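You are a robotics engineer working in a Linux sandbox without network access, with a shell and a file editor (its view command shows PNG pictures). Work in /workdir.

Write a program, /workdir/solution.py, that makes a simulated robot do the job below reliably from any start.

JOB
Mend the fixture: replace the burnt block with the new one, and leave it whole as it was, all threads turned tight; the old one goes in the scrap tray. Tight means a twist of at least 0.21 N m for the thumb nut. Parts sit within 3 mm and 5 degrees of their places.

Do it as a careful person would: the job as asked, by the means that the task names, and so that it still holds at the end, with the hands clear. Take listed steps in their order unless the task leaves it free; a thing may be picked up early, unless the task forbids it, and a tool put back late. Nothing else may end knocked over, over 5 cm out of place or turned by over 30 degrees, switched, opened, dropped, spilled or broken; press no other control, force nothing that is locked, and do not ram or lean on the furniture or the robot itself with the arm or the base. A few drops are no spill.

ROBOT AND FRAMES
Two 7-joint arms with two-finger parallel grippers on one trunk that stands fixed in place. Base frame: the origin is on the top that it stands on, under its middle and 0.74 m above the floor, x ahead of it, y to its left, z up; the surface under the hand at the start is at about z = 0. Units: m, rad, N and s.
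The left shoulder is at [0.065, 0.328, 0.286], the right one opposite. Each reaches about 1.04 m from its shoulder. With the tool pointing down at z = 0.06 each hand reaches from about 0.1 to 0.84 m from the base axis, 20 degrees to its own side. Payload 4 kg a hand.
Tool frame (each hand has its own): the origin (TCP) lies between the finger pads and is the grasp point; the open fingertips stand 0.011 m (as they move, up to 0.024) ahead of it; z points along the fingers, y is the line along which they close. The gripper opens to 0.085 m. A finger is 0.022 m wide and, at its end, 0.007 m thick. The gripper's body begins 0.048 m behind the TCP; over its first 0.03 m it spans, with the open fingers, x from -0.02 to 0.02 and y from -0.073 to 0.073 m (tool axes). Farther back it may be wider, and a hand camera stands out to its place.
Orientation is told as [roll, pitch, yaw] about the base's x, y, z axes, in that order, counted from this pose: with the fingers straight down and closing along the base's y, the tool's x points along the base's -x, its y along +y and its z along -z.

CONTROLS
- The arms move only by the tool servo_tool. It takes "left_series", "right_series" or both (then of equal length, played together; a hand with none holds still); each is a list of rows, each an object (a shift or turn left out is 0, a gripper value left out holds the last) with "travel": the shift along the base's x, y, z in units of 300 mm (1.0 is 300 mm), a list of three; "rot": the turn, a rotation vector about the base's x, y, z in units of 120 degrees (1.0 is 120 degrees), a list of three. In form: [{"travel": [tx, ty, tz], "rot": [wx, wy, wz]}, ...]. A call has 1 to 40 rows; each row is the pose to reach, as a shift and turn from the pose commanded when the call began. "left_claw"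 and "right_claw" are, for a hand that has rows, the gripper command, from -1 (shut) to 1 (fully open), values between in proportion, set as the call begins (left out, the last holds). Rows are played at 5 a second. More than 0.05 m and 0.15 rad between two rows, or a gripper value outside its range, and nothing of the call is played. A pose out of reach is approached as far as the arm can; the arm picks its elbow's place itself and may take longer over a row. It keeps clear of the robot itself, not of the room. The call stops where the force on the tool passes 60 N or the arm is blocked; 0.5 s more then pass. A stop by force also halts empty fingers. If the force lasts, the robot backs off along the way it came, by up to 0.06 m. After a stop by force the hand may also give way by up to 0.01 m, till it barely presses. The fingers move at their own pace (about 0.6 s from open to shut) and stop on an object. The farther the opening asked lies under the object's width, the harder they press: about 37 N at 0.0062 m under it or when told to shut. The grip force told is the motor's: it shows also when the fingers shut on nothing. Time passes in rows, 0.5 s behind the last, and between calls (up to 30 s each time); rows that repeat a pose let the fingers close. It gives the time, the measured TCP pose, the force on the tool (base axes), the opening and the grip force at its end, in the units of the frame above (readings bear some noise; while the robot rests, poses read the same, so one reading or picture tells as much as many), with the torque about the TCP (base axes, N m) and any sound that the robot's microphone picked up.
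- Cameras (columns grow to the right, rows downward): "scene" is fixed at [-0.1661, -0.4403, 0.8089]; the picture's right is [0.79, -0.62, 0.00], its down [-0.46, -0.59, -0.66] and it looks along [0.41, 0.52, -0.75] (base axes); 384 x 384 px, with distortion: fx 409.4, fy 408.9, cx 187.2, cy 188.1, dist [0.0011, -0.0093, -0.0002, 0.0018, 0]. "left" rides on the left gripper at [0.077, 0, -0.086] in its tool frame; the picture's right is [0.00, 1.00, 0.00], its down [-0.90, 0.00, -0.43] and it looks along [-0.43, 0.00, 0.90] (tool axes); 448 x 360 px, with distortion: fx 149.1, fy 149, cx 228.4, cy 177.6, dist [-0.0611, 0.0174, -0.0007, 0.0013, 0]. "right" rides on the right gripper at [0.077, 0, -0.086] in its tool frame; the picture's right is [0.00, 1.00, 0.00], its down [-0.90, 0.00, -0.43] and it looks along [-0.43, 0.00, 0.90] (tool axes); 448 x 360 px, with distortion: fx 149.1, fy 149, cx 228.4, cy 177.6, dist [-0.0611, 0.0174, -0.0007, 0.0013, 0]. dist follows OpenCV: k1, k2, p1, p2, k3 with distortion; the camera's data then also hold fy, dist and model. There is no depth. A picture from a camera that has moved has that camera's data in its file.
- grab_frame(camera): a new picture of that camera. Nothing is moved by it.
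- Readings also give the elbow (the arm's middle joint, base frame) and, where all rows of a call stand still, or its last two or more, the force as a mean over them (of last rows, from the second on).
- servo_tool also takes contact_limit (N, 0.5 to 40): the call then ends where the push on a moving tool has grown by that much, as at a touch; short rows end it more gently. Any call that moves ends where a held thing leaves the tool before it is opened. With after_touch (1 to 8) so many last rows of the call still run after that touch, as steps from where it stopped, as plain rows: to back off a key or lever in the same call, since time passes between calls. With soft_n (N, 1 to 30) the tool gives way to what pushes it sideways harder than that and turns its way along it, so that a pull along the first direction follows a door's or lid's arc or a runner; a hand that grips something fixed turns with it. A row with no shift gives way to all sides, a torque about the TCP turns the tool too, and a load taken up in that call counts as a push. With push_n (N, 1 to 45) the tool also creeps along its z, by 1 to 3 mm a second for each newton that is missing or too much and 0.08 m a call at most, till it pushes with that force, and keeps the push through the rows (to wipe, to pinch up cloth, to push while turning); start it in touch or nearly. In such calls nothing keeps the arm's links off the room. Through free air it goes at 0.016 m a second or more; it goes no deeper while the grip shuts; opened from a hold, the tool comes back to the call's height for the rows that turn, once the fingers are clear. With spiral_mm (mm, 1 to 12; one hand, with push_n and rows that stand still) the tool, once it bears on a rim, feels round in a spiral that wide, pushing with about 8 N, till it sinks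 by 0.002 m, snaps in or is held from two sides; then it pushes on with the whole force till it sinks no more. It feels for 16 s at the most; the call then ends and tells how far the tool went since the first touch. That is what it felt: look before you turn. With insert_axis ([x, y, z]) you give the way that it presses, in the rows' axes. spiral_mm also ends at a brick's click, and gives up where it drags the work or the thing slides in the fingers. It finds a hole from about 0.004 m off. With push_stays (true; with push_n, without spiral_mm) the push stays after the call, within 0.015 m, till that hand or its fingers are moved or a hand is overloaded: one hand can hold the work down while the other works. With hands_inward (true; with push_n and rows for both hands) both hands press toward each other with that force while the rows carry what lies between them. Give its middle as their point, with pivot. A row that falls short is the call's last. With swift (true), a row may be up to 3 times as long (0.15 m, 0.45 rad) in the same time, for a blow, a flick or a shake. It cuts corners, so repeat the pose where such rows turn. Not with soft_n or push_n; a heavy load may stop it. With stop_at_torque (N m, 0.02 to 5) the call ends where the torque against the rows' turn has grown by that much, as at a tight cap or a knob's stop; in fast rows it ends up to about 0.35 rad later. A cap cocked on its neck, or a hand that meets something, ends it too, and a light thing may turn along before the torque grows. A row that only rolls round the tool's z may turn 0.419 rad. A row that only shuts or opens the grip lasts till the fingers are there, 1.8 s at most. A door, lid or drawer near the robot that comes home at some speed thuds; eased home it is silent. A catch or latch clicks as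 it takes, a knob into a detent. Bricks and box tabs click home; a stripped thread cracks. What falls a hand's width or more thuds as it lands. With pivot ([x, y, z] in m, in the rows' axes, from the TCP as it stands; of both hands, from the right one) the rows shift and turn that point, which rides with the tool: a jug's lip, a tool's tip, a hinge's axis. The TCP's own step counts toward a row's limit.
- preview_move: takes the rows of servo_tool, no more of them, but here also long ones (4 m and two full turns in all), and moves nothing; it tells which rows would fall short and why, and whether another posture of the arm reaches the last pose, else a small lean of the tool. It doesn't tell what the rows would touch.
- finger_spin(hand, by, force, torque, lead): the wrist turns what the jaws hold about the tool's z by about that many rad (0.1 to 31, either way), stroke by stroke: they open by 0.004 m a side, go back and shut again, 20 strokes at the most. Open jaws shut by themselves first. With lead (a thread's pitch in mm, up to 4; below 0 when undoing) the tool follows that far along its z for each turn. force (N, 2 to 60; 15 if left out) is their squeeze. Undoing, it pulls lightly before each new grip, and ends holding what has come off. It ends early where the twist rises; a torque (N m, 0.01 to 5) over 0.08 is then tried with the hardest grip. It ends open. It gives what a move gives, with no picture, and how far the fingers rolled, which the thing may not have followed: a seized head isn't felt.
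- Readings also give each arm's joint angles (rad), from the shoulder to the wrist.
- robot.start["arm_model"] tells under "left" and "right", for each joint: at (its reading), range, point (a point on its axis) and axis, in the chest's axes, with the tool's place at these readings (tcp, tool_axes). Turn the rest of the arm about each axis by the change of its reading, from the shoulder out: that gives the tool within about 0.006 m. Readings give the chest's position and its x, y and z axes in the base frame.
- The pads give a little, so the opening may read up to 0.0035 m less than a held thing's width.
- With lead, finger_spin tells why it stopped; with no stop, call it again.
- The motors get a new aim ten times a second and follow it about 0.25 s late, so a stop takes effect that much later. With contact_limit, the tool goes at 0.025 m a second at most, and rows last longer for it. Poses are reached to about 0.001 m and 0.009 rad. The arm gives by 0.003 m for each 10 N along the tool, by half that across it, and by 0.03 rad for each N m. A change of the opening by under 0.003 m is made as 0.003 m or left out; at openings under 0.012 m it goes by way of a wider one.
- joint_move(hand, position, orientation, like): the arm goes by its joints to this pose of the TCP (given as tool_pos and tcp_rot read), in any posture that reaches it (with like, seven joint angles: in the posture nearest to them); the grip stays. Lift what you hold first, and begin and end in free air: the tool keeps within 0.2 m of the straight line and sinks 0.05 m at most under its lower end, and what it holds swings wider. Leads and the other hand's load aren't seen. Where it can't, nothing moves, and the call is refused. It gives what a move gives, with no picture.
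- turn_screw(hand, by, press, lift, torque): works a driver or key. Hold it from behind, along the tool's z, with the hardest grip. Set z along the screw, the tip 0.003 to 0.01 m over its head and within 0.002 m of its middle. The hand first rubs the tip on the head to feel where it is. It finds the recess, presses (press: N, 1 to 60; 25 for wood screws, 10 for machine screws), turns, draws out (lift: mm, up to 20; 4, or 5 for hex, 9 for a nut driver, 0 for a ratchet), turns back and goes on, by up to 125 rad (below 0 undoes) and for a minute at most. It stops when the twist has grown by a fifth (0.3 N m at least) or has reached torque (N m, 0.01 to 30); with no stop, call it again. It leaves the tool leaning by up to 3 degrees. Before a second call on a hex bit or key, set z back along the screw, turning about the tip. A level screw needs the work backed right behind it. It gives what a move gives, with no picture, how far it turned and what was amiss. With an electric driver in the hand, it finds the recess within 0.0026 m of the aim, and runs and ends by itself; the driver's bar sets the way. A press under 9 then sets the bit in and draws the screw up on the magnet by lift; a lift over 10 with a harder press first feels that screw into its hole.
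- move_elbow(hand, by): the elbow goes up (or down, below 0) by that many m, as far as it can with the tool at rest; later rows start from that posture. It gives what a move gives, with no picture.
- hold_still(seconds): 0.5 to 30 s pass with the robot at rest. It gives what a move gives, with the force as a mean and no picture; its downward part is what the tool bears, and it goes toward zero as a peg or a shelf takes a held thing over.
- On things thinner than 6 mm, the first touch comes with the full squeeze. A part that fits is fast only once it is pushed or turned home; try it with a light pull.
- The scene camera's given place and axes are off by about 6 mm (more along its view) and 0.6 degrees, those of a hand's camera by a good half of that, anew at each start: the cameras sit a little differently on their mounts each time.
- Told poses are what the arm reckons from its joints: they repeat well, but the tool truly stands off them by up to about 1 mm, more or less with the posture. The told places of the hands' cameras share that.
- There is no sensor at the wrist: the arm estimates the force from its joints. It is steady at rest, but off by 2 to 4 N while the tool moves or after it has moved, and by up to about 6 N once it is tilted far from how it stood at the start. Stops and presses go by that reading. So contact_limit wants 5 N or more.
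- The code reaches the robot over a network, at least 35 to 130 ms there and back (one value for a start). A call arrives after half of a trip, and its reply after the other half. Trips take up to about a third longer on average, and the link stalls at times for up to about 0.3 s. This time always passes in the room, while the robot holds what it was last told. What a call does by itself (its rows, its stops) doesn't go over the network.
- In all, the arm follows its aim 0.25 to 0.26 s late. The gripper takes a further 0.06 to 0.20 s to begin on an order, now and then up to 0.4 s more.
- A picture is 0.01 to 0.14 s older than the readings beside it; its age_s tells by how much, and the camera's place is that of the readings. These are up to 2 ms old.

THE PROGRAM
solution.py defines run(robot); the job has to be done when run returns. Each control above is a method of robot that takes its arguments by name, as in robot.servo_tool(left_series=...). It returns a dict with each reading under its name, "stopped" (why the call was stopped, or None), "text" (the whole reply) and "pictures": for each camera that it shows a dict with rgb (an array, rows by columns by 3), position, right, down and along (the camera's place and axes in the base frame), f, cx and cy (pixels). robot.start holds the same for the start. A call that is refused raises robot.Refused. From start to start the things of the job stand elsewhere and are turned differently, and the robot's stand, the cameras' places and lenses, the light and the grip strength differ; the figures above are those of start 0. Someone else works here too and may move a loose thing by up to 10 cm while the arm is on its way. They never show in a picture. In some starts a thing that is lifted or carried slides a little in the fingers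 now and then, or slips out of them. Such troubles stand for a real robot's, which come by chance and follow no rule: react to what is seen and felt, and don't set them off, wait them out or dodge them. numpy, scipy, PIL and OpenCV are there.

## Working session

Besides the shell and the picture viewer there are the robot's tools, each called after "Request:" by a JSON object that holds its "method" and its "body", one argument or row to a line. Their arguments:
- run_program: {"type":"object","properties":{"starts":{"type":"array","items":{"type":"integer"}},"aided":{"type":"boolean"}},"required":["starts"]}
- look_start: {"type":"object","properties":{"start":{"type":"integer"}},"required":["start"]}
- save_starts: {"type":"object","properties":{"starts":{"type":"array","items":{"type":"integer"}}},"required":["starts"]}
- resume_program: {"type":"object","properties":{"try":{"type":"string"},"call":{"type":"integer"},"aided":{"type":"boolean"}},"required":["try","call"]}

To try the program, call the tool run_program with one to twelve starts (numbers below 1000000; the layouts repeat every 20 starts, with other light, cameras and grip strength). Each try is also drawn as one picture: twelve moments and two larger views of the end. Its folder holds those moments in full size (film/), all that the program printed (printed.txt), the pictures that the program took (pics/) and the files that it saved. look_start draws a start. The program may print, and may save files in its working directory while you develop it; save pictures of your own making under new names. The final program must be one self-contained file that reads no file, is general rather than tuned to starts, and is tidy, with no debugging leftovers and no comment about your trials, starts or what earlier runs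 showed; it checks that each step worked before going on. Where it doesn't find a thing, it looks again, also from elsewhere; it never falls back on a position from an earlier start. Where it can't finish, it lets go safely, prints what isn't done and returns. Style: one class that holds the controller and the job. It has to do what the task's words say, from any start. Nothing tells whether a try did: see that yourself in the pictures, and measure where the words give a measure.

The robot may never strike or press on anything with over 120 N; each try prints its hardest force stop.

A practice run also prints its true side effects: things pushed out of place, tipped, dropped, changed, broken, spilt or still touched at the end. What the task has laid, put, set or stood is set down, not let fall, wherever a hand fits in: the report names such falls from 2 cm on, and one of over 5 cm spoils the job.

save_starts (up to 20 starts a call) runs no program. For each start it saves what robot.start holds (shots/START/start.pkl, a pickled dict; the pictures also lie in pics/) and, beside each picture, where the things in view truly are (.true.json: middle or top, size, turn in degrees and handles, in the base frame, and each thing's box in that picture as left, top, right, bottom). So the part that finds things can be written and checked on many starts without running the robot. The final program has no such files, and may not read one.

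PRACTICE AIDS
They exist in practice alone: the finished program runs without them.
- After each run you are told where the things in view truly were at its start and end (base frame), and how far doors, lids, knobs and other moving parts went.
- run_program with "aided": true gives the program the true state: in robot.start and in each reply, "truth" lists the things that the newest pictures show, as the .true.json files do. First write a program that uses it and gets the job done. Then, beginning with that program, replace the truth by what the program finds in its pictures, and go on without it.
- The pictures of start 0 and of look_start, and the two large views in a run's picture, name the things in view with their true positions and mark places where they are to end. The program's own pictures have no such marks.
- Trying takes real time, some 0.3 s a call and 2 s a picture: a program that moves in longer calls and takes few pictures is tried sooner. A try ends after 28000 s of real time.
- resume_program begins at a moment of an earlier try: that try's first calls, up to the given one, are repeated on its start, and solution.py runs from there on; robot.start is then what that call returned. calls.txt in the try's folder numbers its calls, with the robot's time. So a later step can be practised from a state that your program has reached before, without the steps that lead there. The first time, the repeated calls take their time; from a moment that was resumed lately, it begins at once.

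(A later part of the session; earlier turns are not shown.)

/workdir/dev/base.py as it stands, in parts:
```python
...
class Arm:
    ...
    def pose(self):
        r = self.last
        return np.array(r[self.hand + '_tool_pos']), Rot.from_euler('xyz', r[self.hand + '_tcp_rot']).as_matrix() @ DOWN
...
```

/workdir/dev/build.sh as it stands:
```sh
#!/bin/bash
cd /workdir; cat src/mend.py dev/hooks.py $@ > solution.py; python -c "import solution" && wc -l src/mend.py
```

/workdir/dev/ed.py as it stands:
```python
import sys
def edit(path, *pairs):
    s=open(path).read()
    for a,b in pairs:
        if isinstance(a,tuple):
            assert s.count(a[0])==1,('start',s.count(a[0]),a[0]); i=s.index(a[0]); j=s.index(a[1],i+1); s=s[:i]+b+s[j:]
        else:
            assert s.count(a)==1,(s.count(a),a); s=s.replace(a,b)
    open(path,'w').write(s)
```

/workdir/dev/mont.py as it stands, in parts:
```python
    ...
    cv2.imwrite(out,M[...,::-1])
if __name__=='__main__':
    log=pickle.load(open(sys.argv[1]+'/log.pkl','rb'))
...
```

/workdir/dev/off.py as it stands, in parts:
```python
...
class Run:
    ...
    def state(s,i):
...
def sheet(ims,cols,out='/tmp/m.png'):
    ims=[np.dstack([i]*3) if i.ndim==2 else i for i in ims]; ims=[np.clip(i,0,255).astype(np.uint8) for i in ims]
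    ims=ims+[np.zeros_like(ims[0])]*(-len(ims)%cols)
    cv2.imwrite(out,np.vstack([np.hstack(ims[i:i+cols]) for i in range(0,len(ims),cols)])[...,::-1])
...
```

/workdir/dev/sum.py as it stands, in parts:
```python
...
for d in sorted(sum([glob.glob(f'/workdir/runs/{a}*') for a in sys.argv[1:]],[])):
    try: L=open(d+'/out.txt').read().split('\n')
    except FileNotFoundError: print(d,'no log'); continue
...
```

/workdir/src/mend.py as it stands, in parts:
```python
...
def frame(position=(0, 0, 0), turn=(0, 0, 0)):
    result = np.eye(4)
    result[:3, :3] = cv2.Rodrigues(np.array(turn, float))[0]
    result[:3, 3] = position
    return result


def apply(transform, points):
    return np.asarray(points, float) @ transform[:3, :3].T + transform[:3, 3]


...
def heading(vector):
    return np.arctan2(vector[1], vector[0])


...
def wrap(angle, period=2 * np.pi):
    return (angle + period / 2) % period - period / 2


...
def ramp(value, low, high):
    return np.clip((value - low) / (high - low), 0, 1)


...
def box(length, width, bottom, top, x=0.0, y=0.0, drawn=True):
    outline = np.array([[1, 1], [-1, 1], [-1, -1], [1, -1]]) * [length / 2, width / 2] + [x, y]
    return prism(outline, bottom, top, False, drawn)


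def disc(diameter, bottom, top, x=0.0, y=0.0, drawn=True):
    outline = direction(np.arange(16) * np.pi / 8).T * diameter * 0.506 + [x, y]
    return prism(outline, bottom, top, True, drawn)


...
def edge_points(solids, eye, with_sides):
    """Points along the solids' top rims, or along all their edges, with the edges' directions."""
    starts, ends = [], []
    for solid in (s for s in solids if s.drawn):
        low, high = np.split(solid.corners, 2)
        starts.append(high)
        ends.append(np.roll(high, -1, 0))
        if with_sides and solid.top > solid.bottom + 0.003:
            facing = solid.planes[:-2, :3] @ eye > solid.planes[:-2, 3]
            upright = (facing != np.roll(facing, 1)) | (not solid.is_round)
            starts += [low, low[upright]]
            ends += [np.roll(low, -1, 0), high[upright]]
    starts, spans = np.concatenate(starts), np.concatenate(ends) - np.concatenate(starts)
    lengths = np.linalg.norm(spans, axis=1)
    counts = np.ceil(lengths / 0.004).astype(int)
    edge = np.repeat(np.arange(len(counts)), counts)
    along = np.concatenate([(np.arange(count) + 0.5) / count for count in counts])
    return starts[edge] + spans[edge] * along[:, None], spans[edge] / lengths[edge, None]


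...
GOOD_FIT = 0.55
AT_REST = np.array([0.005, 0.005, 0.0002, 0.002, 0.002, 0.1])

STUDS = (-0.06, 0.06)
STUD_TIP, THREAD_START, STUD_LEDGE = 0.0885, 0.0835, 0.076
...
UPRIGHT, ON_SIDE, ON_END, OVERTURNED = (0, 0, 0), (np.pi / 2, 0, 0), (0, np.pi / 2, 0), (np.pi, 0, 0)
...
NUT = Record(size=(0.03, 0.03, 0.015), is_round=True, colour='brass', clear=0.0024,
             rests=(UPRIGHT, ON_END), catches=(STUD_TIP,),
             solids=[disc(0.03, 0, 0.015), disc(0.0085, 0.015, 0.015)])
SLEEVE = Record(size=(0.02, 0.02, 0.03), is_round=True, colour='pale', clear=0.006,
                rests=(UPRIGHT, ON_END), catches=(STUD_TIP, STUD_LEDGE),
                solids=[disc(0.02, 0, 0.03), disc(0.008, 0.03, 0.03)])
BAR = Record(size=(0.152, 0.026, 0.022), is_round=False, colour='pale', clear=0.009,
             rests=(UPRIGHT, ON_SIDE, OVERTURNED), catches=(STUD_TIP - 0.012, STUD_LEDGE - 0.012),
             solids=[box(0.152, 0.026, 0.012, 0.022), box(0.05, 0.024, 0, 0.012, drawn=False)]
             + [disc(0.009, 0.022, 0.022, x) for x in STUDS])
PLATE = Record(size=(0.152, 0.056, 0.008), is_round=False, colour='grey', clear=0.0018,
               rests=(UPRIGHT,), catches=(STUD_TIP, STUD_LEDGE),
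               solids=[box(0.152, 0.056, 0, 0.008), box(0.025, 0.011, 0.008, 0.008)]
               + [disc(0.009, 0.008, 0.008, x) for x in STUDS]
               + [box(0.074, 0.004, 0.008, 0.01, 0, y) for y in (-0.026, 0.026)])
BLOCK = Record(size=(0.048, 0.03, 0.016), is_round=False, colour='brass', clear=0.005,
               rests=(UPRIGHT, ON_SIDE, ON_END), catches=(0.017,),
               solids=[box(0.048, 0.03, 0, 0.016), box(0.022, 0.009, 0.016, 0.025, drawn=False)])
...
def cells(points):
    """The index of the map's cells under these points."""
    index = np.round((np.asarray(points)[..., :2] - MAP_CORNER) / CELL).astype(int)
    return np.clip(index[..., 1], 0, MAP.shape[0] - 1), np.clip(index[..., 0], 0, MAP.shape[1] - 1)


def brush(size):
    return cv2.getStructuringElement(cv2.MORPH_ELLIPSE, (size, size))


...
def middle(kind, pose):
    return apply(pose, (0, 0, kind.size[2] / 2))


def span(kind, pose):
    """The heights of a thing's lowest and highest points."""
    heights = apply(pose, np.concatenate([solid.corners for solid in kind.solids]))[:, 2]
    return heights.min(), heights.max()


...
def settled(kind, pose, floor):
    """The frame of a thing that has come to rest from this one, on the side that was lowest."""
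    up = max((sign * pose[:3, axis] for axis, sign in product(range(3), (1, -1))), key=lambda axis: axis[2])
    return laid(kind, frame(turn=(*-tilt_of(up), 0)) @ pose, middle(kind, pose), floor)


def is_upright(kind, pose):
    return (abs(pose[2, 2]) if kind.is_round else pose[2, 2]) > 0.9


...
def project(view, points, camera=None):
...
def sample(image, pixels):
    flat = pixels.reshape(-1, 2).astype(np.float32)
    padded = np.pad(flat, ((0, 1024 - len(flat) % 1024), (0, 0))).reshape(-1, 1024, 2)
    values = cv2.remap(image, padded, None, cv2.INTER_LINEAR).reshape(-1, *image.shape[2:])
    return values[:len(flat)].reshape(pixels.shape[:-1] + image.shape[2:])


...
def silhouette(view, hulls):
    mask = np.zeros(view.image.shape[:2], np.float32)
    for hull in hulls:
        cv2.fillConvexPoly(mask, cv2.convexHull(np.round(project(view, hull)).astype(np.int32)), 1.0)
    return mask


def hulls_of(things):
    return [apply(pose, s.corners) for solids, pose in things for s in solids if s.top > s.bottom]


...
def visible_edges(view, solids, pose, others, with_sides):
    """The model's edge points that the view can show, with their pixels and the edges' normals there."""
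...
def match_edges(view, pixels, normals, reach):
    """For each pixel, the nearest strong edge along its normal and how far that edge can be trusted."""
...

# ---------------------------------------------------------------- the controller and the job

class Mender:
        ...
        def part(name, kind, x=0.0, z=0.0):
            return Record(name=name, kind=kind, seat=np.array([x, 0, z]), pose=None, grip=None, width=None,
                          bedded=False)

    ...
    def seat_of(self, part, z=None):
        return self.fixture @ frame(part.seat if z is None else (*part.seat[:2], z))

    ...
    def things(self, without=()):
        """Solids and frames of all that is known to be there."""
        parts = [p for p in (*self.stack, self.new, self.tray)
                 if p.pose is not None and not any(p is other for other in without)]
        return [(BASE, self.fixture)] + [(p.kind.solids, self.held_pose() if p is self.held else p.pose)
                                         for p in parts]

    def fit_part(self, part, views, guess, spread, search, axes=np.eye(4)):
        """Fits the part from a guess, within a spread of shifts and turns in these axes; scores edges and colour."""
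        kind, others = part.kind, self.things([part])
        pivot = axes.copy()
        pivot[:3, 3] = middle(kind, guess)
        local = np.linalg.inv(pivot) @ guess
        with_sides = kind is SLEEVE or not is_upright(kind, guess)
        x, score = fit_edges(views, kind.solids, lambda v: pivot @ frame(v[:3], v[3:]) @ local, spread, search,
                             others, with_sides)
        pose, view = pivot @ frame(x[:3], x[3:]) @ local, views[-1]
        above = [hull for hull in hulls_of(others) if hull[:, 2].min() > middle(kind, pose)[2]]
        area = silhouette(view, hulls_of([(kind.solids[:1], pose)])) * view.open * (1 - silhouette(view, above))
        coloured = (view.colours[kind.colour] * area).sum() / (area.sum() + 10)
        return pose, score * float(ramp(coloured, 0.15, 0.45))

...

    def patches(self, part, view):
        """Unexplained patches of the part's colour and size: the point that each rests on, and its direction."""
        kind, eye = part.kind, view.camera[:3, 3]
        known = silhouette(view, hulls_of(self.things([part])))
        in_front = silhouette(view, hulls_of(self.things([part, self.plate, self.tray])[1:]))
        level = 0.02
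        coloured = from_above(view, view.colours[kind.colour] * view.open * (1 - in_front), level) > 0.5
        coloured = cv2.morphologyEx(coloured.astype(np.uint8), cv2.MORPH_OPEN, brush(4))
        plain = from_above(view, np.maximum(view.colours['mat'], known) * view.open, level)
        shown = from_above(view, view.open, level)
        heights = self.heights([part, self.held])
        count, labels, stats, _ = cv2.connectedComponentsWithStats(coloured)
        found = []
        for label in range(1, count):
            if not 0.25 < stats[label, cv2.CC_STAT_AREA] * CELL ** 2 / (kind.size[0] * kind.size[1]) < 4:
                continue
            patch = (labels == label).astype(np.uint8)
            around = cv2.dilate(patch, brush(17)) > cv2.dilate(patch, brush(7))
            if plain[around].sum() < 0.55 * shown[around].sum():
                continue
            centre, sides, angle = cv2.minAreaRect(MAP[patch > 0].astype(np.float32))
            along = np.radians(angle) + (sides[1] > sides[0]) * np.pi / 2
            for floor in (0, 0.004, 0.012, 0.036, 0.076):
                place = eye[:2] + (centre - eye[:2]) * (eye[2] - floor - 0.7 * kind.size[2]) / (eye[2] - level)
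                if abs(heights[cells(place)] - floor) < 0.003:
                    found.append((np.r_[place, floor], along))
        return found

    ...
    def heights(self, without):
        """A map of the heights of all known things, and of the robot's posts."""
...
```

```bash
cd /workdir; cat > dev/cases.py <<'E'
import sys; sys.path.insert(0,'/workdir/dev')
from off import *
import re
def cases(runs='024'):
    for d in sorted(glob.glob(f'/workdir/runs/{runs}*')):
        R=Run(d.split('/')[-1]); truths=[eval(l[l.index('{'):]) for l in open(d+'/out.txt') if 'DROPPED' in l and '{' in l]
        for t in truths:
            idx=[i for i,l in enumerate(R.L) if l['doing'] and l['doing'][0]=='case' and l['doing'][2]==t['centre']]
            if len(idx)>=2: yield R,idx,t
def load(R,idx):
    S=[R.state(i) for i in idx]; m=S[-1][0]; part=m.parts[S[0][2]['doing'][1]]
    return m,part,[s[1] for s in S]
def errors(part,pose,t):
    c=np.concatenate([s.corners for s in part.kind.solids]); c=apply(pose,(c.min(0)+c.max(0))/2)
    tilt=np.degrees(np.arccos(np.clip(pose[2,2],-1,1))); tt=t['tilt']
    if part.kind.is_round: tilt,tt=min(tilt,180-tilt),min(tt,180-tt)
    yaw=0 if part.kind.is_round else np.degrees(wrap(heading(pose[:,0])-np.radians(t['yaw']),np.pi))
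    return (c-t['centre'])*1000,tilt-tt,yaw
if __name__=='__main__':
    ims=[]
    for n,(R,idx,t) in enumerate(cases()):
        m,v,l=R.state(idx[0]); c=project(v,np.array(t['centre'])); half=50
        M=np.array([[1.4,0,(half-c[0])*1.4],[0,1.4,(half-c[1])*1.4]]); im=cv2.warpAffine(np.clip(v.image*1.3,0,255).astype(np.uint8),M,(140,140))
        cv2.putText(im,f"{n} t{t['tilt']}",(2,12),0,0.4,(255,255,0)); ims.append(im)
    sheet(ims,11)
E
python dev/cases.py
```

```text
(no output)
```

View /tmp/m.png

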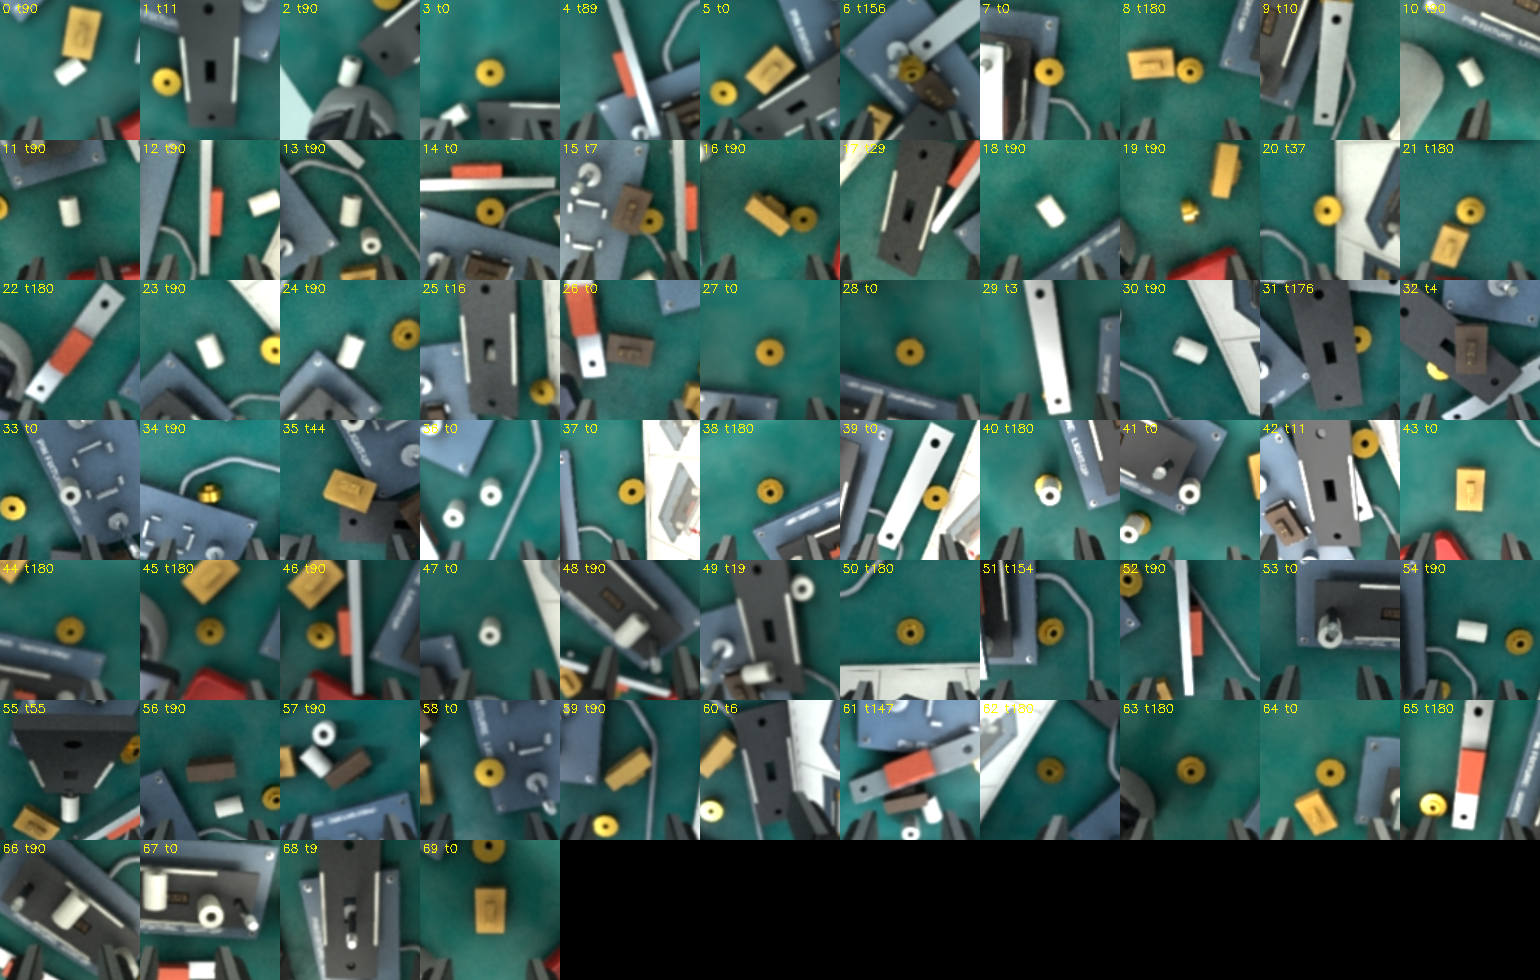

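```bash
cd /workdir; cat > /tmp/a.py <<'E'
import sys; sys.path.insert(0,'/workdir/dev')
from cases import *
ims=[]
for n,(R,idx,t) in enumerate(cases()):
    if n in (19,34,38,50,65-2,51,27,7):
        print(n,t)
        for i in (idx+idx)[:3]:
            m,v,l=R.state(i); c=project(v,np.array(t['centre'])); half=17; k=6
            M=np.array([[k,0,(half-c[0])*k],[0,k,(half-c[1])*k]]); im=cv2.warpAffine(cv2.imread(R.files[i])[...,::-1].copy(),M,(2*half*k,)*2,flags=cv2.INTER_CUBIC)
            cv2.putText(im,f"{n} t{t['tilt']}",(2,12),0,0.4,(255,255,0)); ims.append(im)
sheet(ims,6)
E
python /tmp/a.py
```

```text
7 {'name': 'thumb nut', 'centre': [0.254, 0.273, 0.02], 'size': [0.03, 0.03, 0.015], 'yaw': 124.0, 'tilt': 0, 'foot_top_z': [0.012, 0.027]}
19 {'name': 'thumb nut', 'centre': [0.127, -0.021, 0.014], 'size': [0.03, 0.03, 0.015], 'yaw': 72.0, 'tilt': 90, 'foot_top_z': [-0.006, 0.033]}
27 {'name': 'thumb nut', 'centre': [0.239, 0.238, 0.008], 'size': [0.03, 0.03, 0.015], 'yaw': 66.0, 'tilt': 0, 'foot_top_z': [0.0, 0.015]}
34 {'name': 'thumb nut', 'centre': [0.275, 0.101, 0.014], 'size': [0.03, 0.03, 0.015], 'yaw': -62.0, 'tilt': 90, 'foot_top_z': [-0.006, 0.033]}
38 {'name': 'thumb nut', 'centre': [0.117, 0.177, 0.008], 'size': [0.03, 0.03, 0.015], 'yaw': 2.0, 'tilt': 180, 'foot_top_z': [0.0, 0.015]}
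50 {'name': 'thumb nut', 'centre': [0.361, 0.146, 0.008], 'size': [0.03, 0.03, 0.015], 'yaw': 28.0, 'tilt': 180, 'foot_top_z': [0.0, 0.015]}
51 {'name': 'thumb nut', 'centre': [0.272, 0.075, 0.013], 'size': [0.03, 0.03, 0.015], 'yaw': 99.0, 'tilt': 154, 'foot_top_z': [-0.001, 0.028]}
63 {'name': 'thumb nut', 'centre': [0.065, 0.081, 0.008], 'size': [0.03, 0.03, 0.015], 'yaw': 93.0, 'tilt': 180, 'foot_top_z': [0.0, 0.015]}
```

View /tmp/m.png

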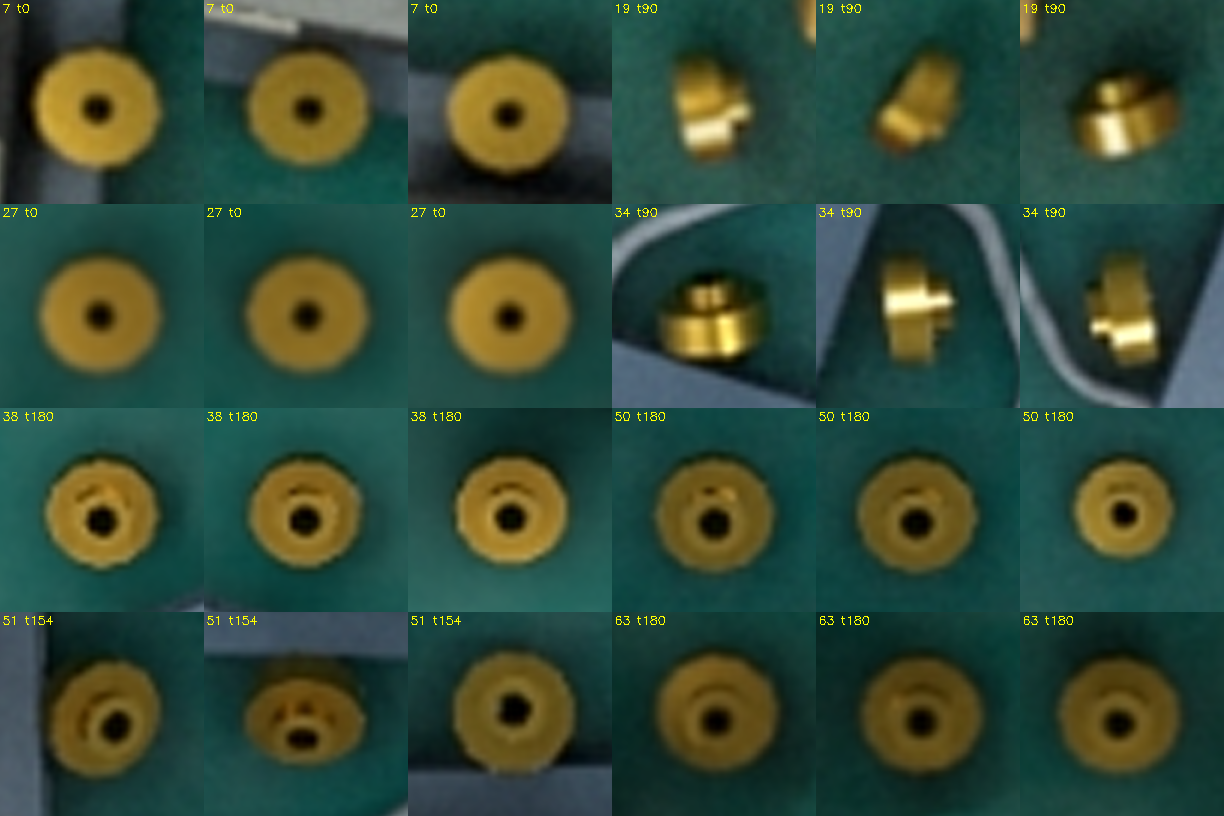

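```bash
cd /workdir; cat > /tmp/e.py <<'E'
import sys; sys.path.insert(0,'/workdir/dev')
from ed import edit
edit('src/mend.py',
('''    """Points along the solids' top rims, or along all their edges, with the edges' directions."""
    starts, ends = [], []
    for solid in (s for s in solids if s.drawn):''','''    """Points along the top rims of the drawn solids, or along all edges, with the edges' directions."""
    starts, ends = [], []
    for solid in (s for s in solids if s.drawn or with_sides):'''),
('''AT_REST = np.array([0.005, 0.005, 0.0002, 0.002, 0.002, 0.1])
''','''AT_REST = (0.005, 0.005, 0.0002, 0.002, 0.002, 0.1)
ANYHOW = (0.005, 0.005, 0.005, 0.15, 0.15, 0.15)
FLOORS = (0, 0.004, 0.012, 0.036, 0.076)
'''),
('''             rests=(UPRIGHT, ON_END), catches=(STUD_TIP,),
             solids=[disc(0.03, 0, 0.015), disc(0.0085, 0.015, 0.015)])''','''             rests=(UPRIGHT, ON_END, OVERTURNED), catches=(STUD_TIP,),
             solids=[disc(0.03, 0.0045, 0.015), disc(0.015, 0, 0.0045)] + [disc(0.0085, z, z) for z in (0, 0.015)])'''),
('''solids=[disc(0.02, 0, 0.03), disc(0.008, 0.03, 0.03)])''','''solids=[disc(0.02, 0, 0.03)] + [disc(0.008, z, z) for z in (0, 0.03)])'''),
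('''             + [disc(0.009, 0.022, 0.022, x) for x in STUDS])''','''             + [disc(0.009, z, z, x) for x, z in product(STUDS, (0.012, 0.022))])'''),
('''               rests=(UPRIGHT,), catches=(STUD_TIP, STUD_LEDGE),
               solids=[box(0.152, 0.056, 0, 0.008), box(0.025, 0.011, 0.008, 0.008)]
               + [disc(0.009, 0.008, 0.008, x) for x in STUDS]
''','''               rests=(UPRIGHT, OVERTURNED), catches=(STUD_TIP, STUD_LEDGE),
               solids=[box(0.152, 0.056, 0, 0.008)] + [box(0.025, 0.011, z, z) for z in (0, 0.008)]
               + [disc(0.009, z, z, x) for x, z in product(STUDS, (0, 0.008))]
'''),
('''rests=(UPRIGHT, ON_SIDE, ON_END), catches=(0.017,),''','''rests=(UPRIGHT, ON_SIDE, ON_END, OVERTURNED), catches=(0.017,),'''),
('''    return (abs(pose[2, 2]) if kind.is_round else pose[2, 2]) > 0.9''','''    return (abs(pose[2, 2]) if kind is SLEEVE else pose[2, 2]) > 0.9'''),
('''# ---------------------------------------------------------------- the controller and the job
''','''def cover(views, rewards, kind, guess):
    """Shakes a thing about from this frame, ever less, keeping what covers most of the views' rewards."""
    rng, corners, centre = np.random.default_rng(0), kind.solids[0].corners, middle(kind, guess)
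    points = apply(guess, rng.dirichlet(np.full(len(corners), 1 / len(corners)), 60) @ corners) - centre
    best = np.zeros((1, 6))
    for scale in 0.65 ** np.arange(8):
        tries = rng.choice(best, 600) + rng.normal(size=(600, 6)) * scale * (0.015, 0.015, 0.015, 0.2, 0.2, 0.4)
        moved = points @ Rotation.from_rotvec(-tries[:, 3:]).as_matrix() + centre + tries[:, None, :3]
        gain = sum(sample(reward, project(view, moved)).mean(1) for view, reward in zip(views, rewards))
        best = tries[np.argsort(-gain)[:30]]
    return frame(centre + best[:, :3].mean(0), best[:, 3:].mean(0)) @ frame(-centre) @ guess


# ---------------------------------------------------------------- the controller and the job
'''),
(('''        pose, view = pivot @ frame(x[:3], x[3:]) @ local, views[-1]''','''    def patches(self'''),'''        pose = pivot @ frame(x[:3], x[3:]) @ local
        above = [hull for hull in hulls_of(others) if hull[:, 2].min() > middle(kind, pose)[2]]
        body = hulls_of([(kind.solids[:1], pose)])
        areas = np.array([silhouette(view, body) * view.open * (1 - silhouette(view, above)) for view in views])
        coloured = (areas * [view.colours[kind.colour] for view in views]).sum() / (areas.sum() + 10)
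        return pose, score * float(ramp(coloured, 0.15, 0.45))

    def seats_near(self, part, pose):
        """The frames that the part can have on its studs or in its seat, if this one is over them."""
        if part is self.tray or np.linalg.norm((pose - self.seat_of(part))[:2, 3]) > 0.012:
            return []
        return [self.seat_of(part, z) for z in (part.seat[2], *(THREAD_START,) * (part.kind is NUT), *part.kind.catches)]

    def confirm(self, part, view):
        """Tells whether the view shows the part where it was last known, or else lined up with its seat."""
        seats = self.seats_near(part, part.pose)
        for guess in (part.pose, *seats):
            pose, score = self.fit_part(part, [view], guess, AT_REST, 1 if seats else 4)
            if score > GOOD_FIT and np.linalg.norm((pose - guess)[:3, 3]) < (0.0025 if seats else 0.012):
                part.pose = pose
                return True
        return False

    def detect(self, part, views, place):
        """Tries the part near the place, lying every way it can; tells whether the views show it there."""
        kind, fits = part.kind, []
        rewards = []
        for view in views:
            coloured = view.colours[kind.colour]
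            known = silhouette(view, hulls_of(self.things([part])[1:]))
            reward = (2 * coloured - 1 - cv2.blur(coloured, (61, 61))) * (1 - 0.8 * known) * view.open
            rewards.append(cv2.GaussianBlur(reward, (0, 0), 1))
        for rest, quarters in product(kind.rests, range(4)):
            if rest in (UPRIGHT, OVERTURNED) and quarters > 1:
                continue
            turned = frame(turn=(0, 0, quarters * np.pi / 2)) @ frame(turn=rest)
            rough = cover(views, rewards, kind, frame(place - middle(kind, turned)) @ turned)
            pose, score = self.fit_part(part, views, rough, ANYHOW, 2)
            fits.append((score, pose, 'loose'))
            for guess in self.seats_near(part, pose) + [settled(kind, pose, floor) for floor in FLOORS]:
                if abs(middle(kind, guess)[2] - middle(kind, pose)[2]) < 0.006:
                    rested, score = self.fit_part(part, views, guess, AT_REST, 2)
                    fits.append((score + 0.05, rested, 'rest'))
        self.fits = fits
        score, pose, _ = max(fits, key=lambda fit: fit[0])
        if score > GOOD_FIT:
            part.pose = pose
        return score > GOOD_FIT

'''))
E
python /tmp/e.py; cat > dev/t_det.py <<'E'
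import os; os.environ['OMP_NUM_THREADS']=os.environ['OPENBLAS_NUM_THREADS']='1'
from cases import *
from multiprocessing import Pool
cv2.setNumThreads(1)
C=list(cases())
def errs(part,pose,t):
    e,_,yaw=errors(part,pose,t); tilt=np.degrees(np.arccos(np.clip(pose[2,2],-1,1))); tt=t['tilt']
    if part.kind is SLEEVE: tilt,tt=min(tilt,180-tilt),min(tt,180-tt)
    ok=np.linalg.norm(e)<4.5 and abs(tilt-tt)<12 and (abs(yaw)<10 or abs(pose[2,0])>0.7)
    return ok,f'e{np.linalg.norm(e):.1f} t{tilt:.0f} y{yaw:.0f}'
def one(n):
    R,idx,t=C[n]; m,part,views=load(R,idx); rng=np.random.default_rng(n); t0=time.time()
    place=np.r_[np.array(t['centre'][:2])+rng.normal(size=2)*part.kind.size[0]*0.12,0.02]
    m.detect(part,views,place); F=sorted(m.fits,key=lambda f:-f[0]); E=[errs(part,f[1],t) for f in F]
    good=[i for i in range(len(F)) if E[i][0]]; bad=[i for i in range(len(F)) if not E[i][0]]
    s=lambda L:f'{F[L[0]][0]:.2f} {F[L[0]][2]:5s} {E[L[0]][1]:16s}' if L else '-'*27
    return n,E[0][0] and F[0][0]>GOOD_FIT,f"{n:2d} {part.name.split()[-1]:6s} z{t['centre'][2]*1000:2.0f} t{t['tilt']:3d} v{len(views)} good {s(good)} bad {s(bad)} {time.time()-t0:.0f}s",[f[1] for f in F[:1]]
if __name__=='__main__':
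    sel=[int(a) for a in sys.argv[1:] if a.isdigit()] or range(len(C))
    out=Pool(2).map(one,sel,1)
    for n,ok,line,_ in out:
        if not ok or 'all' in sys.argv: print('OK ' if ok else 'BAD',line)
    print(sum(o[1] for o in out),'of',len(out)); pickle.dump(out,open('/tmp/det.pkl','wb'))
E
cd dev; time python t_det.py all
```

```text
OK   0 sleeve z 9 t 90 v3 good 0.81 loose e2.1 t83 y0      bad 0.73 rest  e5.2 t90 y0      1s
OK   1 plate  z20 t 11 v3 good 0.80 loose e0.2 t11 y-0     bad 0.46 rest  e3.2 t180 y1     1s
BAD  2 sleeve z 9 t 90 v3 good --------------------------- bad 0.34 loose e20.9 t68 y0     1s
OK   3 nut    z 8 t  0 v3 good 0.94 rest  e0.9 t0 y0       bad 0.64 loose e3.7 t25 y0      1s
OK   4 bar    z22 t 89 v3 good 0.80 loose e1.2 t94 y0      bad 0.67 rest  e4.9 t90 y-0     1s
OK   5 block  z13 t  0 v3 good 0.81 rest  e0.5 t0 y-0      bad 0.78 loose e6.6 t170 y-1    1s
BAD  6 nut    z31 t156 v3 good 0.48 loose e3.1 t153 y0     bad 0.63 loose e2.0 t39 y0      1s
OK   7 nut    z20 t  0 v3 good 0.97 rest  e1.0 t0 y0       bad 0.65 loose e4.7 t27 y0      1s
BAD  8 nut    z 8 t180 v3 good --------------------------- bad 0.59 loose e4.8 t66 y0      1s
OK   9 bar    z15 t 10 v3 good 0.91 loose e0.8 t10 y-0     bad 0.61 loose e12.0 t170 y-0   1s
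OK  10 sleeve z 9 t 90 v3 good 0.74 rest  e1.8 t90 y0      bad 0.67 rest  e5.7 t90 y0      1s
OK  11 sleeve z 9 t 90 v3 good 0.89 rest  e1.5 t90 y0      bad 0.79 rest  e5.1 t90 y0      1s
OK  12 bar    z13 t 90 v3 good 0.83 rest  e0.7 t90 y1      bad 0.70 loose e12.5 t94 y1     1s
OK  13 sleeve z 9 t 90 v3 good 0.87 rest  e1.3 t90 y0      bad 0.84 rest  e5.1 t90 y0      1s
OK  14 nut    z 8 t  0 v3 good 0.95 rest  e1.0 t0 y0       bad 0.71 loose e3.3 t19 y0      1s
OK  15 block  z26 t  7 v3 good 0.66 rest  e1.4 t0 y0       bad 0.54 loose e18.1 t122 y17   1s
OK  16 block  z15 t 90 v3 good 0.73 rest  e0.4 t90 y-0     bad 0.64 loose e6.0 t100 y-0    2s
BAD 17 plate  z18 t 29 v3 good --------------------------- bad 0.53 rest  e13.0 t0 y0      1s
OK  18 sleeve z 9 t 90 v3 good 0.78 rest  e1.7 t90 y0      bad 0.73 loose e3.5 t72 y0      1s
OK  19 nut    z14 t 90 v3 good 0.64 rest  e1.2 t90 y0      bad 0.57 rest  e5.3 t90 y0      1s
OK  20 nut    z11 t 37 v3 good 0.80 loose e1.1 t39 y0      bad 0.72 rest  e5.2 t0 y0       1s
BAD 21 nut    z 8 t180 v3 good 0.68 rest  e0.5 t180 y0     bad 0.75 loose e2.8 t22 y0      1s
OK  22 bar    z11 t180 v3 good 0.73 rest  e0.4 t180 y0     bad 0.73 loose e11.8 t4 y0      1s
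OK  23 sleeve z 9 t 90 v3 good 0.82 rest  e1.2 t90 y0      bad 0.76 loose e2.5 t77 y0      1s
OK  24 sleeve z 9 t 90 v3 good 0.93 rest  e1.7 t90 y0      bad 0.81 rest  e5.2 t90 y0      1s
BAD 25 plate  z21 t 16 v3 good --------------------------- bad 0.55 rest  e12.0 t0 y-1     1s
OK  26 block  z13 t  0 v3 good 0.94 rest  e0.8 t0 y-0      bad 0.65 loose e5.0 t138 y1     1s
OK  27 nut    z 8 t  0 v3 good 0.95 rest  e0.5 t0 y0       bad 0.54 loose e4.5 t50 y0      1s
OK  28 nut    z 8 t  0 v3 good 0.95 rest  e0.5 t0 y0       bad 0.67 loose e2.7 t23 y0      1s
OK  29 bar    z12 t  3 v3 good 0.92 loose e1.0 t3 y0       bad 0.63 loose e10.5 t168 y0    1s
OK  30 sleeve z 9 t 90 v3 good 0.80 rest  e1.6 t90 y0      bad 0.67 rest  e5.6 t90 y0      1s
BAD 31 plate  z20 t176 v3 good --------------------------- bad 0.61 rest  e2.9 t0 y-0      1s
OK  32 block  z38 t  4 v3 good 0.82 loose e0.4 t4 y0       bad 0.74 loose e8.7 t176 y0     1s
OK  33 sleeve z27 t  0 v3 good 0.99 rest  e1.2 t0 y0       bad 0.75 loose e4.8 t20 y0      1s
OK  34 nut    z14 t 90 v3 good 0.81 rest  e1.7 t90 y0      bad 0.71 rest  e5.4 t90 y0      1s
BAD 35 block  z25 t 44 v3 good --------------------------- bad 0.64 rest  e12.6 t0 y-1     1s
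OK  36 sleeve z15 t  0 v3 good 0.95 rest  e0.4 t0 y0       bad 0.52 rest  e12.0 t0 y0      1s
OK  37 nut    z 8 t  0 v3 good 0.99 rest  e0.7 t0 y0       bad 0.61 rest  e3.5 t180 y0     1s
OK  38 nut    z 8 t180 v3 good 0.82 rest  e0.7 t180 y0     bad 0.64 loose e2.4 t68 y0      1s
OK  39 bar    z11 t  0 v3 good 1.03 rest  e0.5 t0 y-0      bad 0.74 rest  e12.1 t180 y-0   1s
OK  40 sleeve z30 t180 v3 good 0.93 loose e1.0 t4 y0       bad 0.86 loose e4.0 t14 y0      1s
OK  41 sleeve z27 t  0 v3 good 0.99 rest  e0.2 t0 y0       bad 0.59 rest  e7.1 t90 y0      1s
BAD 42 plate  z26 t 11 v3 good --------------------------- bad 0.55 loose e5.0 t153 y-0    1s
OK  43 block  z13 t  0 v3 good 1.02 rest  e0.6 t0 y1       bad 0.55 loose e4.4 t44 y1      1s
BAD 44 nut    z 8 t180 v3 good 0.64 rest  e0.7 t180 y0     bad 0.75 rest  e1.7 t0 y0       1s
BAD 45 nut    z 8 t180 v3 good 0.67 rest  e0.7 t180 y0     bad 0.78 rest  e1.0 t0 y0       1s
OK  46 bar    z13 t 90 v3 good 0.74 rest  e0.4 t90 y0      bad 0.58 loose e3.9 t71 y-0     1s
OK  47 sleeve z15 t  0 v3 good 0.94 rest  e0.1 t0 y0       bad 0.62 loose e5.6 t22 y0      1s
OK  48 sleeve z45 t 90 v3 good 0.71 rest  e1.2 t90 y0      bad 0.62 loose e4.1 t65 y0      1s
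BAD 49 plate  z26 t 19 v3 good 0.48 loose e3.9 t30 y-2     bad 0.63 loose e1.7 t161 y-0    1s
OK  50 nut    z 8 t180 v3 good 0.79 rest  e1.1 t180 y0     bad 0.61 loose e5.3 t150 y0     1s
BAD 51 nut    z13 t154 v3 good 0.68 loose e0.8 t150 y0     bad 0.74 rest  e3.0 t0 y0       1s
OK  52 bar    z17 t 90 v3 good 0.79 loose e0.9 t89 y-0     bad 0.45 loose e27.1 t92 y-0    1s
OK  53 sleeve z51 t  0 v3 good 1.02 rest  e0.3 t0 y0       bad 0.81 loose e4.0 t15 y0      0s
OK  54 sleeve z 9 t 90 v3 good 0.89 rest  e1.5 t90 y0      bad 0.82 rest  e5.1 t90 y0      1s
BAD 55 plate  z65 t 55 v3 good --------------------------- bad 0.28 loose e66.9 t59 y1     0s
OK  56 block  z15 t 90 v3 good 0.76 rest  e1.1 t90 y0      bad 0.64 rest  e8.1 t90 y0      1s
OK  57 block  z15 t 90 v3 good 0.67 rest  e0.4 t90 y1      bad 0.59 loose e3.7 t75 y-0     1s
OK  58 nut    z20 t  0 v3 good 0.96 rest  e1.0 t0 y0       bad 0.66 loose e3.8 t28 y0      1s
OK  59 block  z15 t 90 v3 good 0.81 rest  e0.5 t90 y-0     bad 0.65 loose e5.3 t103 y-1    1s
OK  60 plate  z 8 t  6 v3 good 0.78 loose e0.5 t11 y1      bad 0.73 rest  e3.0 t180 y0     1s
BAD 61 bar    z26 t147 v3 good 0.69 loose e1.4 t158 y-0    bad 0.73 loose e12.5 t20 y-0    1s
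BAD 62 nut    z 8 t180 v3 good 0.71 rest  e0.6 t180 y0     bad 0.78 loose e3.1 t19 y0      1s
BAD 63 nut    z 8 t180 v3 good 0.74 rest  e0.9 t180 y0     bad 0.77 rest  e1.5 t0 y0       1s
OK  64 nut    z 8 t  0 v3 good 0.97 rest  e0.7 t0 y0       bad 0.63 loose e4.3 t27 y0      1s
BAD 65 bar    z11 t180 v3 good 0.81 rest  e0.4 t180 y0     bad 0.85 loose e11.6 t1 y0      1s
OK  66 sleeve z45 t 90 v3 good 0.79 rest  e1.1 t90 y0      bad 0.43 loose e3.1 t47 y0      1s
OK  67 sleeve z51 t  0 v3 good 1.00 rest  e0.8 t0 y0       bad 0.78 rest  e48.8 t90 y0     1s
OK  68 plate  z33 t  9 v3 good 0.79 loose e0.8 t9 y-0      bad 0.41 loose e7.3 t165 y2     0s
OK  69 block  z13 t  0 v3 good 0.98 rest  e0.8 t0 y-0      bad 0.74 loose e7.7 t173 y0     1s
52 of 70
real	0m38.055s
user	1m13.546s
sys	0m0.428s
```

```bash
cd /workdir/dev; cat > t_pool.py <<'E'
# builds a pool of hypotheses with features for each dropped case
from t_det import *
def feats(m,part,views,pose):
    kind=part.kind; others=m.things([part]); out={}
    for ws in (False,True):
        T,E=[],[]
        for v in views:
            pts,pix,nor=visible_edges(v,kind.solids,pose,others,ws)
            if len(pts)<3: continue
            f,tr=match_edges(v,pix,nor,1.5); T.append(tr); E.append(((f-pix)*nor).sum(1))
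        out[ws]=(np.concatenate(T+[[]]),np.concatenate(E+[[]]))
    own=hulls_of([(kind.solids,pose)])
    above=[h for h in hulls_of(others) if h[:,2].min()>middle(kind,pose)[2]]+[h for h in own[1:] if kind is BAR and h[:,2].mean()>own[0][:,2].mean()+0.004]
    A=np.array([silhouette(v,own[:1])*v.open*(1-silhouette(v,above)) for v in views]); col=np.array([v.colours[kind.colour] for v in views])
    out['prec']=(A*col).sum()/(A.sum()+10)
    S=[silhouette(v,own) for v in views]
    ring=np.array([(cv2.dilate(s,brush(9))-cv2.dilate(s,brush(3)))*v.open*(1-silhouette(v,hulls_of(others[1:]))) for s,v in zip(S,views)])
    out['spill']=(ring*col).sum()/(ring.sum()+10); out['up']=is_upright(kind,pose) and kind is not SLEEVE
    return out
def shaken(kind,pose,shift,turn):
    c=middle(kind,pose); return frame(c+shift,turn)@frame(-c)@pose
def pool(n):
    R,idx,t=C[n]; m,part,views=load(R,idx); rng=np.random.default_rng(n); kind=part.kind
    place=np.r_[np.array(t['centre'][:2])+rng.normal(size=2)*kind.size[0]*0.12,0.02]
    m.detect(part,views,place); F=[(s-0.05*(k=='rest'),p,k,0) for s,p,k in m.fits]
    for rnd in range(1,5):
        L=sorted([f for f in F if f[2]=='loose'],key=lambda f:-f[0]); G=[]
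        for cls in (lambda p:p[2,2]>0.7,lambda p:abs(p[2,2])<=0.7,lambda p:p[2,2]<-0.7):
            for f in [f for f in L if cls(f[1])][:2]:
                G+=[shaken(kind,f[1],rng.normal(size=3)*0.002,rng.normal(size=3)*0.2) for _ in range(4)]
                flip=shaken(kind,f[1],0,f[1][:3,0]*np.pi); G.append(frame(apply(f[1],kind.solids[0].corners).mean(0)-apply(flip,kind.solids[0].corners).mean(0))@flip)
        for g in G:
            p,s=m.fit_part(part,views,g,ANYHOW,2); F.append((s,p,'loose',rnd))
    for f in sorted([f for f in F if f[2]=='loose'],key=lambda f:-f[0])[:25]:
        for g in m.seats_near(part,f[1])+[settled(kind,f[1],z) for z in FLOORS]:
            if abs(middle(kind,g)[2]-middle(kind,f[1])[2])<0.004:
                p,s=m.fit_part(part,views,g,AT_REST,2); F.append((s,p,'rest',5))
    H=m.heights([part])
    out=[]
    for s,p,k,r in F:
        if s>0.3:
            f=feats(m,part,views,p); ok,txt=errs(part,p,t); f.update(s=s,pose=p,k=k,r=r,ok=ok,txt=txt,low=span(kind,p)[0],under=float(H[cells(middle(kind,p))])); out.append(f)
    return dict(n=n,name=part.name.split()[-1],t=t,fits=out)
if __name__=='__main__':
    P=Pool(2).map(pool,range(len(C)),1); pickle.dump(P,open('/tmp/pool.pkl','wb'))
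    print('no good:',[(p['n'],p['name'],p['t']['tilt']) for p in P if not any(f['ok'] for f in p['fits'])])
    print('first round with good',np.bincount([min(f['r'] for f in p['fits'] if f['ok']) for p in P if any(f['ok'] for f in p['fits'])]))
E
time python t_pool.py; cat > t_rule.py <<'E'
import pickle,numpy as np,itertools
P=pickle.load(open('/tmp/pool.pkl','rb'))
def rule(f,pol,sig,lam,wp,ws,bonus,n0):
    T,E=f[True if pol else not f['up']]
    sup=T*np.exp(-0.5*(E/sig)**2)
    return (sup-lam).sum()/n0+wp*f['prec']-ws*f['spill']+bonus*(f['k']=='rest')-(f['low']<-0.003)
def ev(args,show=False):
    ok=0; mar=[]
    for p in P:
        if not p['fits']: continue
        n0=np.median([len(f[True][0]) for f in p['fits']])
        S=np.array([rule(f,*args,n0) for f in p['fits']]); G=np.array([f['ok'] for f in p['fits']]); b=p['fits'][S.argmax()]
        ok+=b['ok']
        if G.any() and (~G).any(): mar.append(S[G].max()-S[~G].max())
        if show and not b['ok']: print(p['n'],p['name'],p['t']['tilt'],b['txt'],b['k'],round(b['s'],2),round(S.max(),2),round(S[G].max(),2) if G.any() else None)
    return ok,np.mean(np.clip(mar,-0.03,0.03))
if __name__=='__main__':
    res=[(ev(a),a) for a in itertools.product((0,1),(0.4,0.8),(0.2,0.35,0.5),(0,0.3),(0,0.3),(0.03,))]
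    for r in sorted(res,reverse=True)[:10]: print(r)
    ev(max(res)[1],True)
E
python t_rule.py
```

```text
no good: [(2, 'sleeve', 90), (55, 'plate', 55)]
first round with good [62  3  2  1]
((np.int64(66), np.float64(0.028091699944989175)), (1, 0.8, 0.2, 0.3, 0, 0.03))
((np.int64(66), np.float64(0.02809084441878356)), (1, 0.8, 0.2, 0.3, 0.3, 0.03))
((np.int64(66), np.float64(0.027840438599897755)), (1, 0.8, 0.2, 0, 0.3, 0.03))
((np.int64(66), np.float64(0.02782383877257832)), (1, 0.8, 0.2, 0, 0, 0.03))
((np.int64(65), np.float64(0.027244287875554375)), (1, 0.8, 0.35, 0.3, 0, 0.03))
((np.int64(65), np.float64(0.027165696045813544)), (1, 0.8, 0.35, 0.3, 0.3, 0.03))
((np.int64(64), np.float64(0.027008322628425778)), (1, 0.8, 0.35, 0, 0, 0.03))
((np.int64(64), np.float64(0.02693508578538773)), (1, 0.8, 0.35, 0, 0.3, 0.03))
((np.int64(64), np.float64(0.026520036867866748)), (1, 0.4, 0.2, 0.3, 0, 0.03))
((np.int64(64), np.float64(0.026268856285826838)), (0, 0.8, 0.35, 0.3, 0, 0.03))
2 sleeve 90 e24.8 t63 y0 loose 0.43 0.45 None
10 sleeve 90 e3.2 t77 y0 loose 0.83 0.89 0.87
55 plate 55 e61.4 t124 y-0 loose 0.35 -0.63 None
57 block 90 e5.8 t106 y0 loose 0.68 0.7 0.68
real	6m27.033s
user	12m42.033s
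sys	0m0.583s
```

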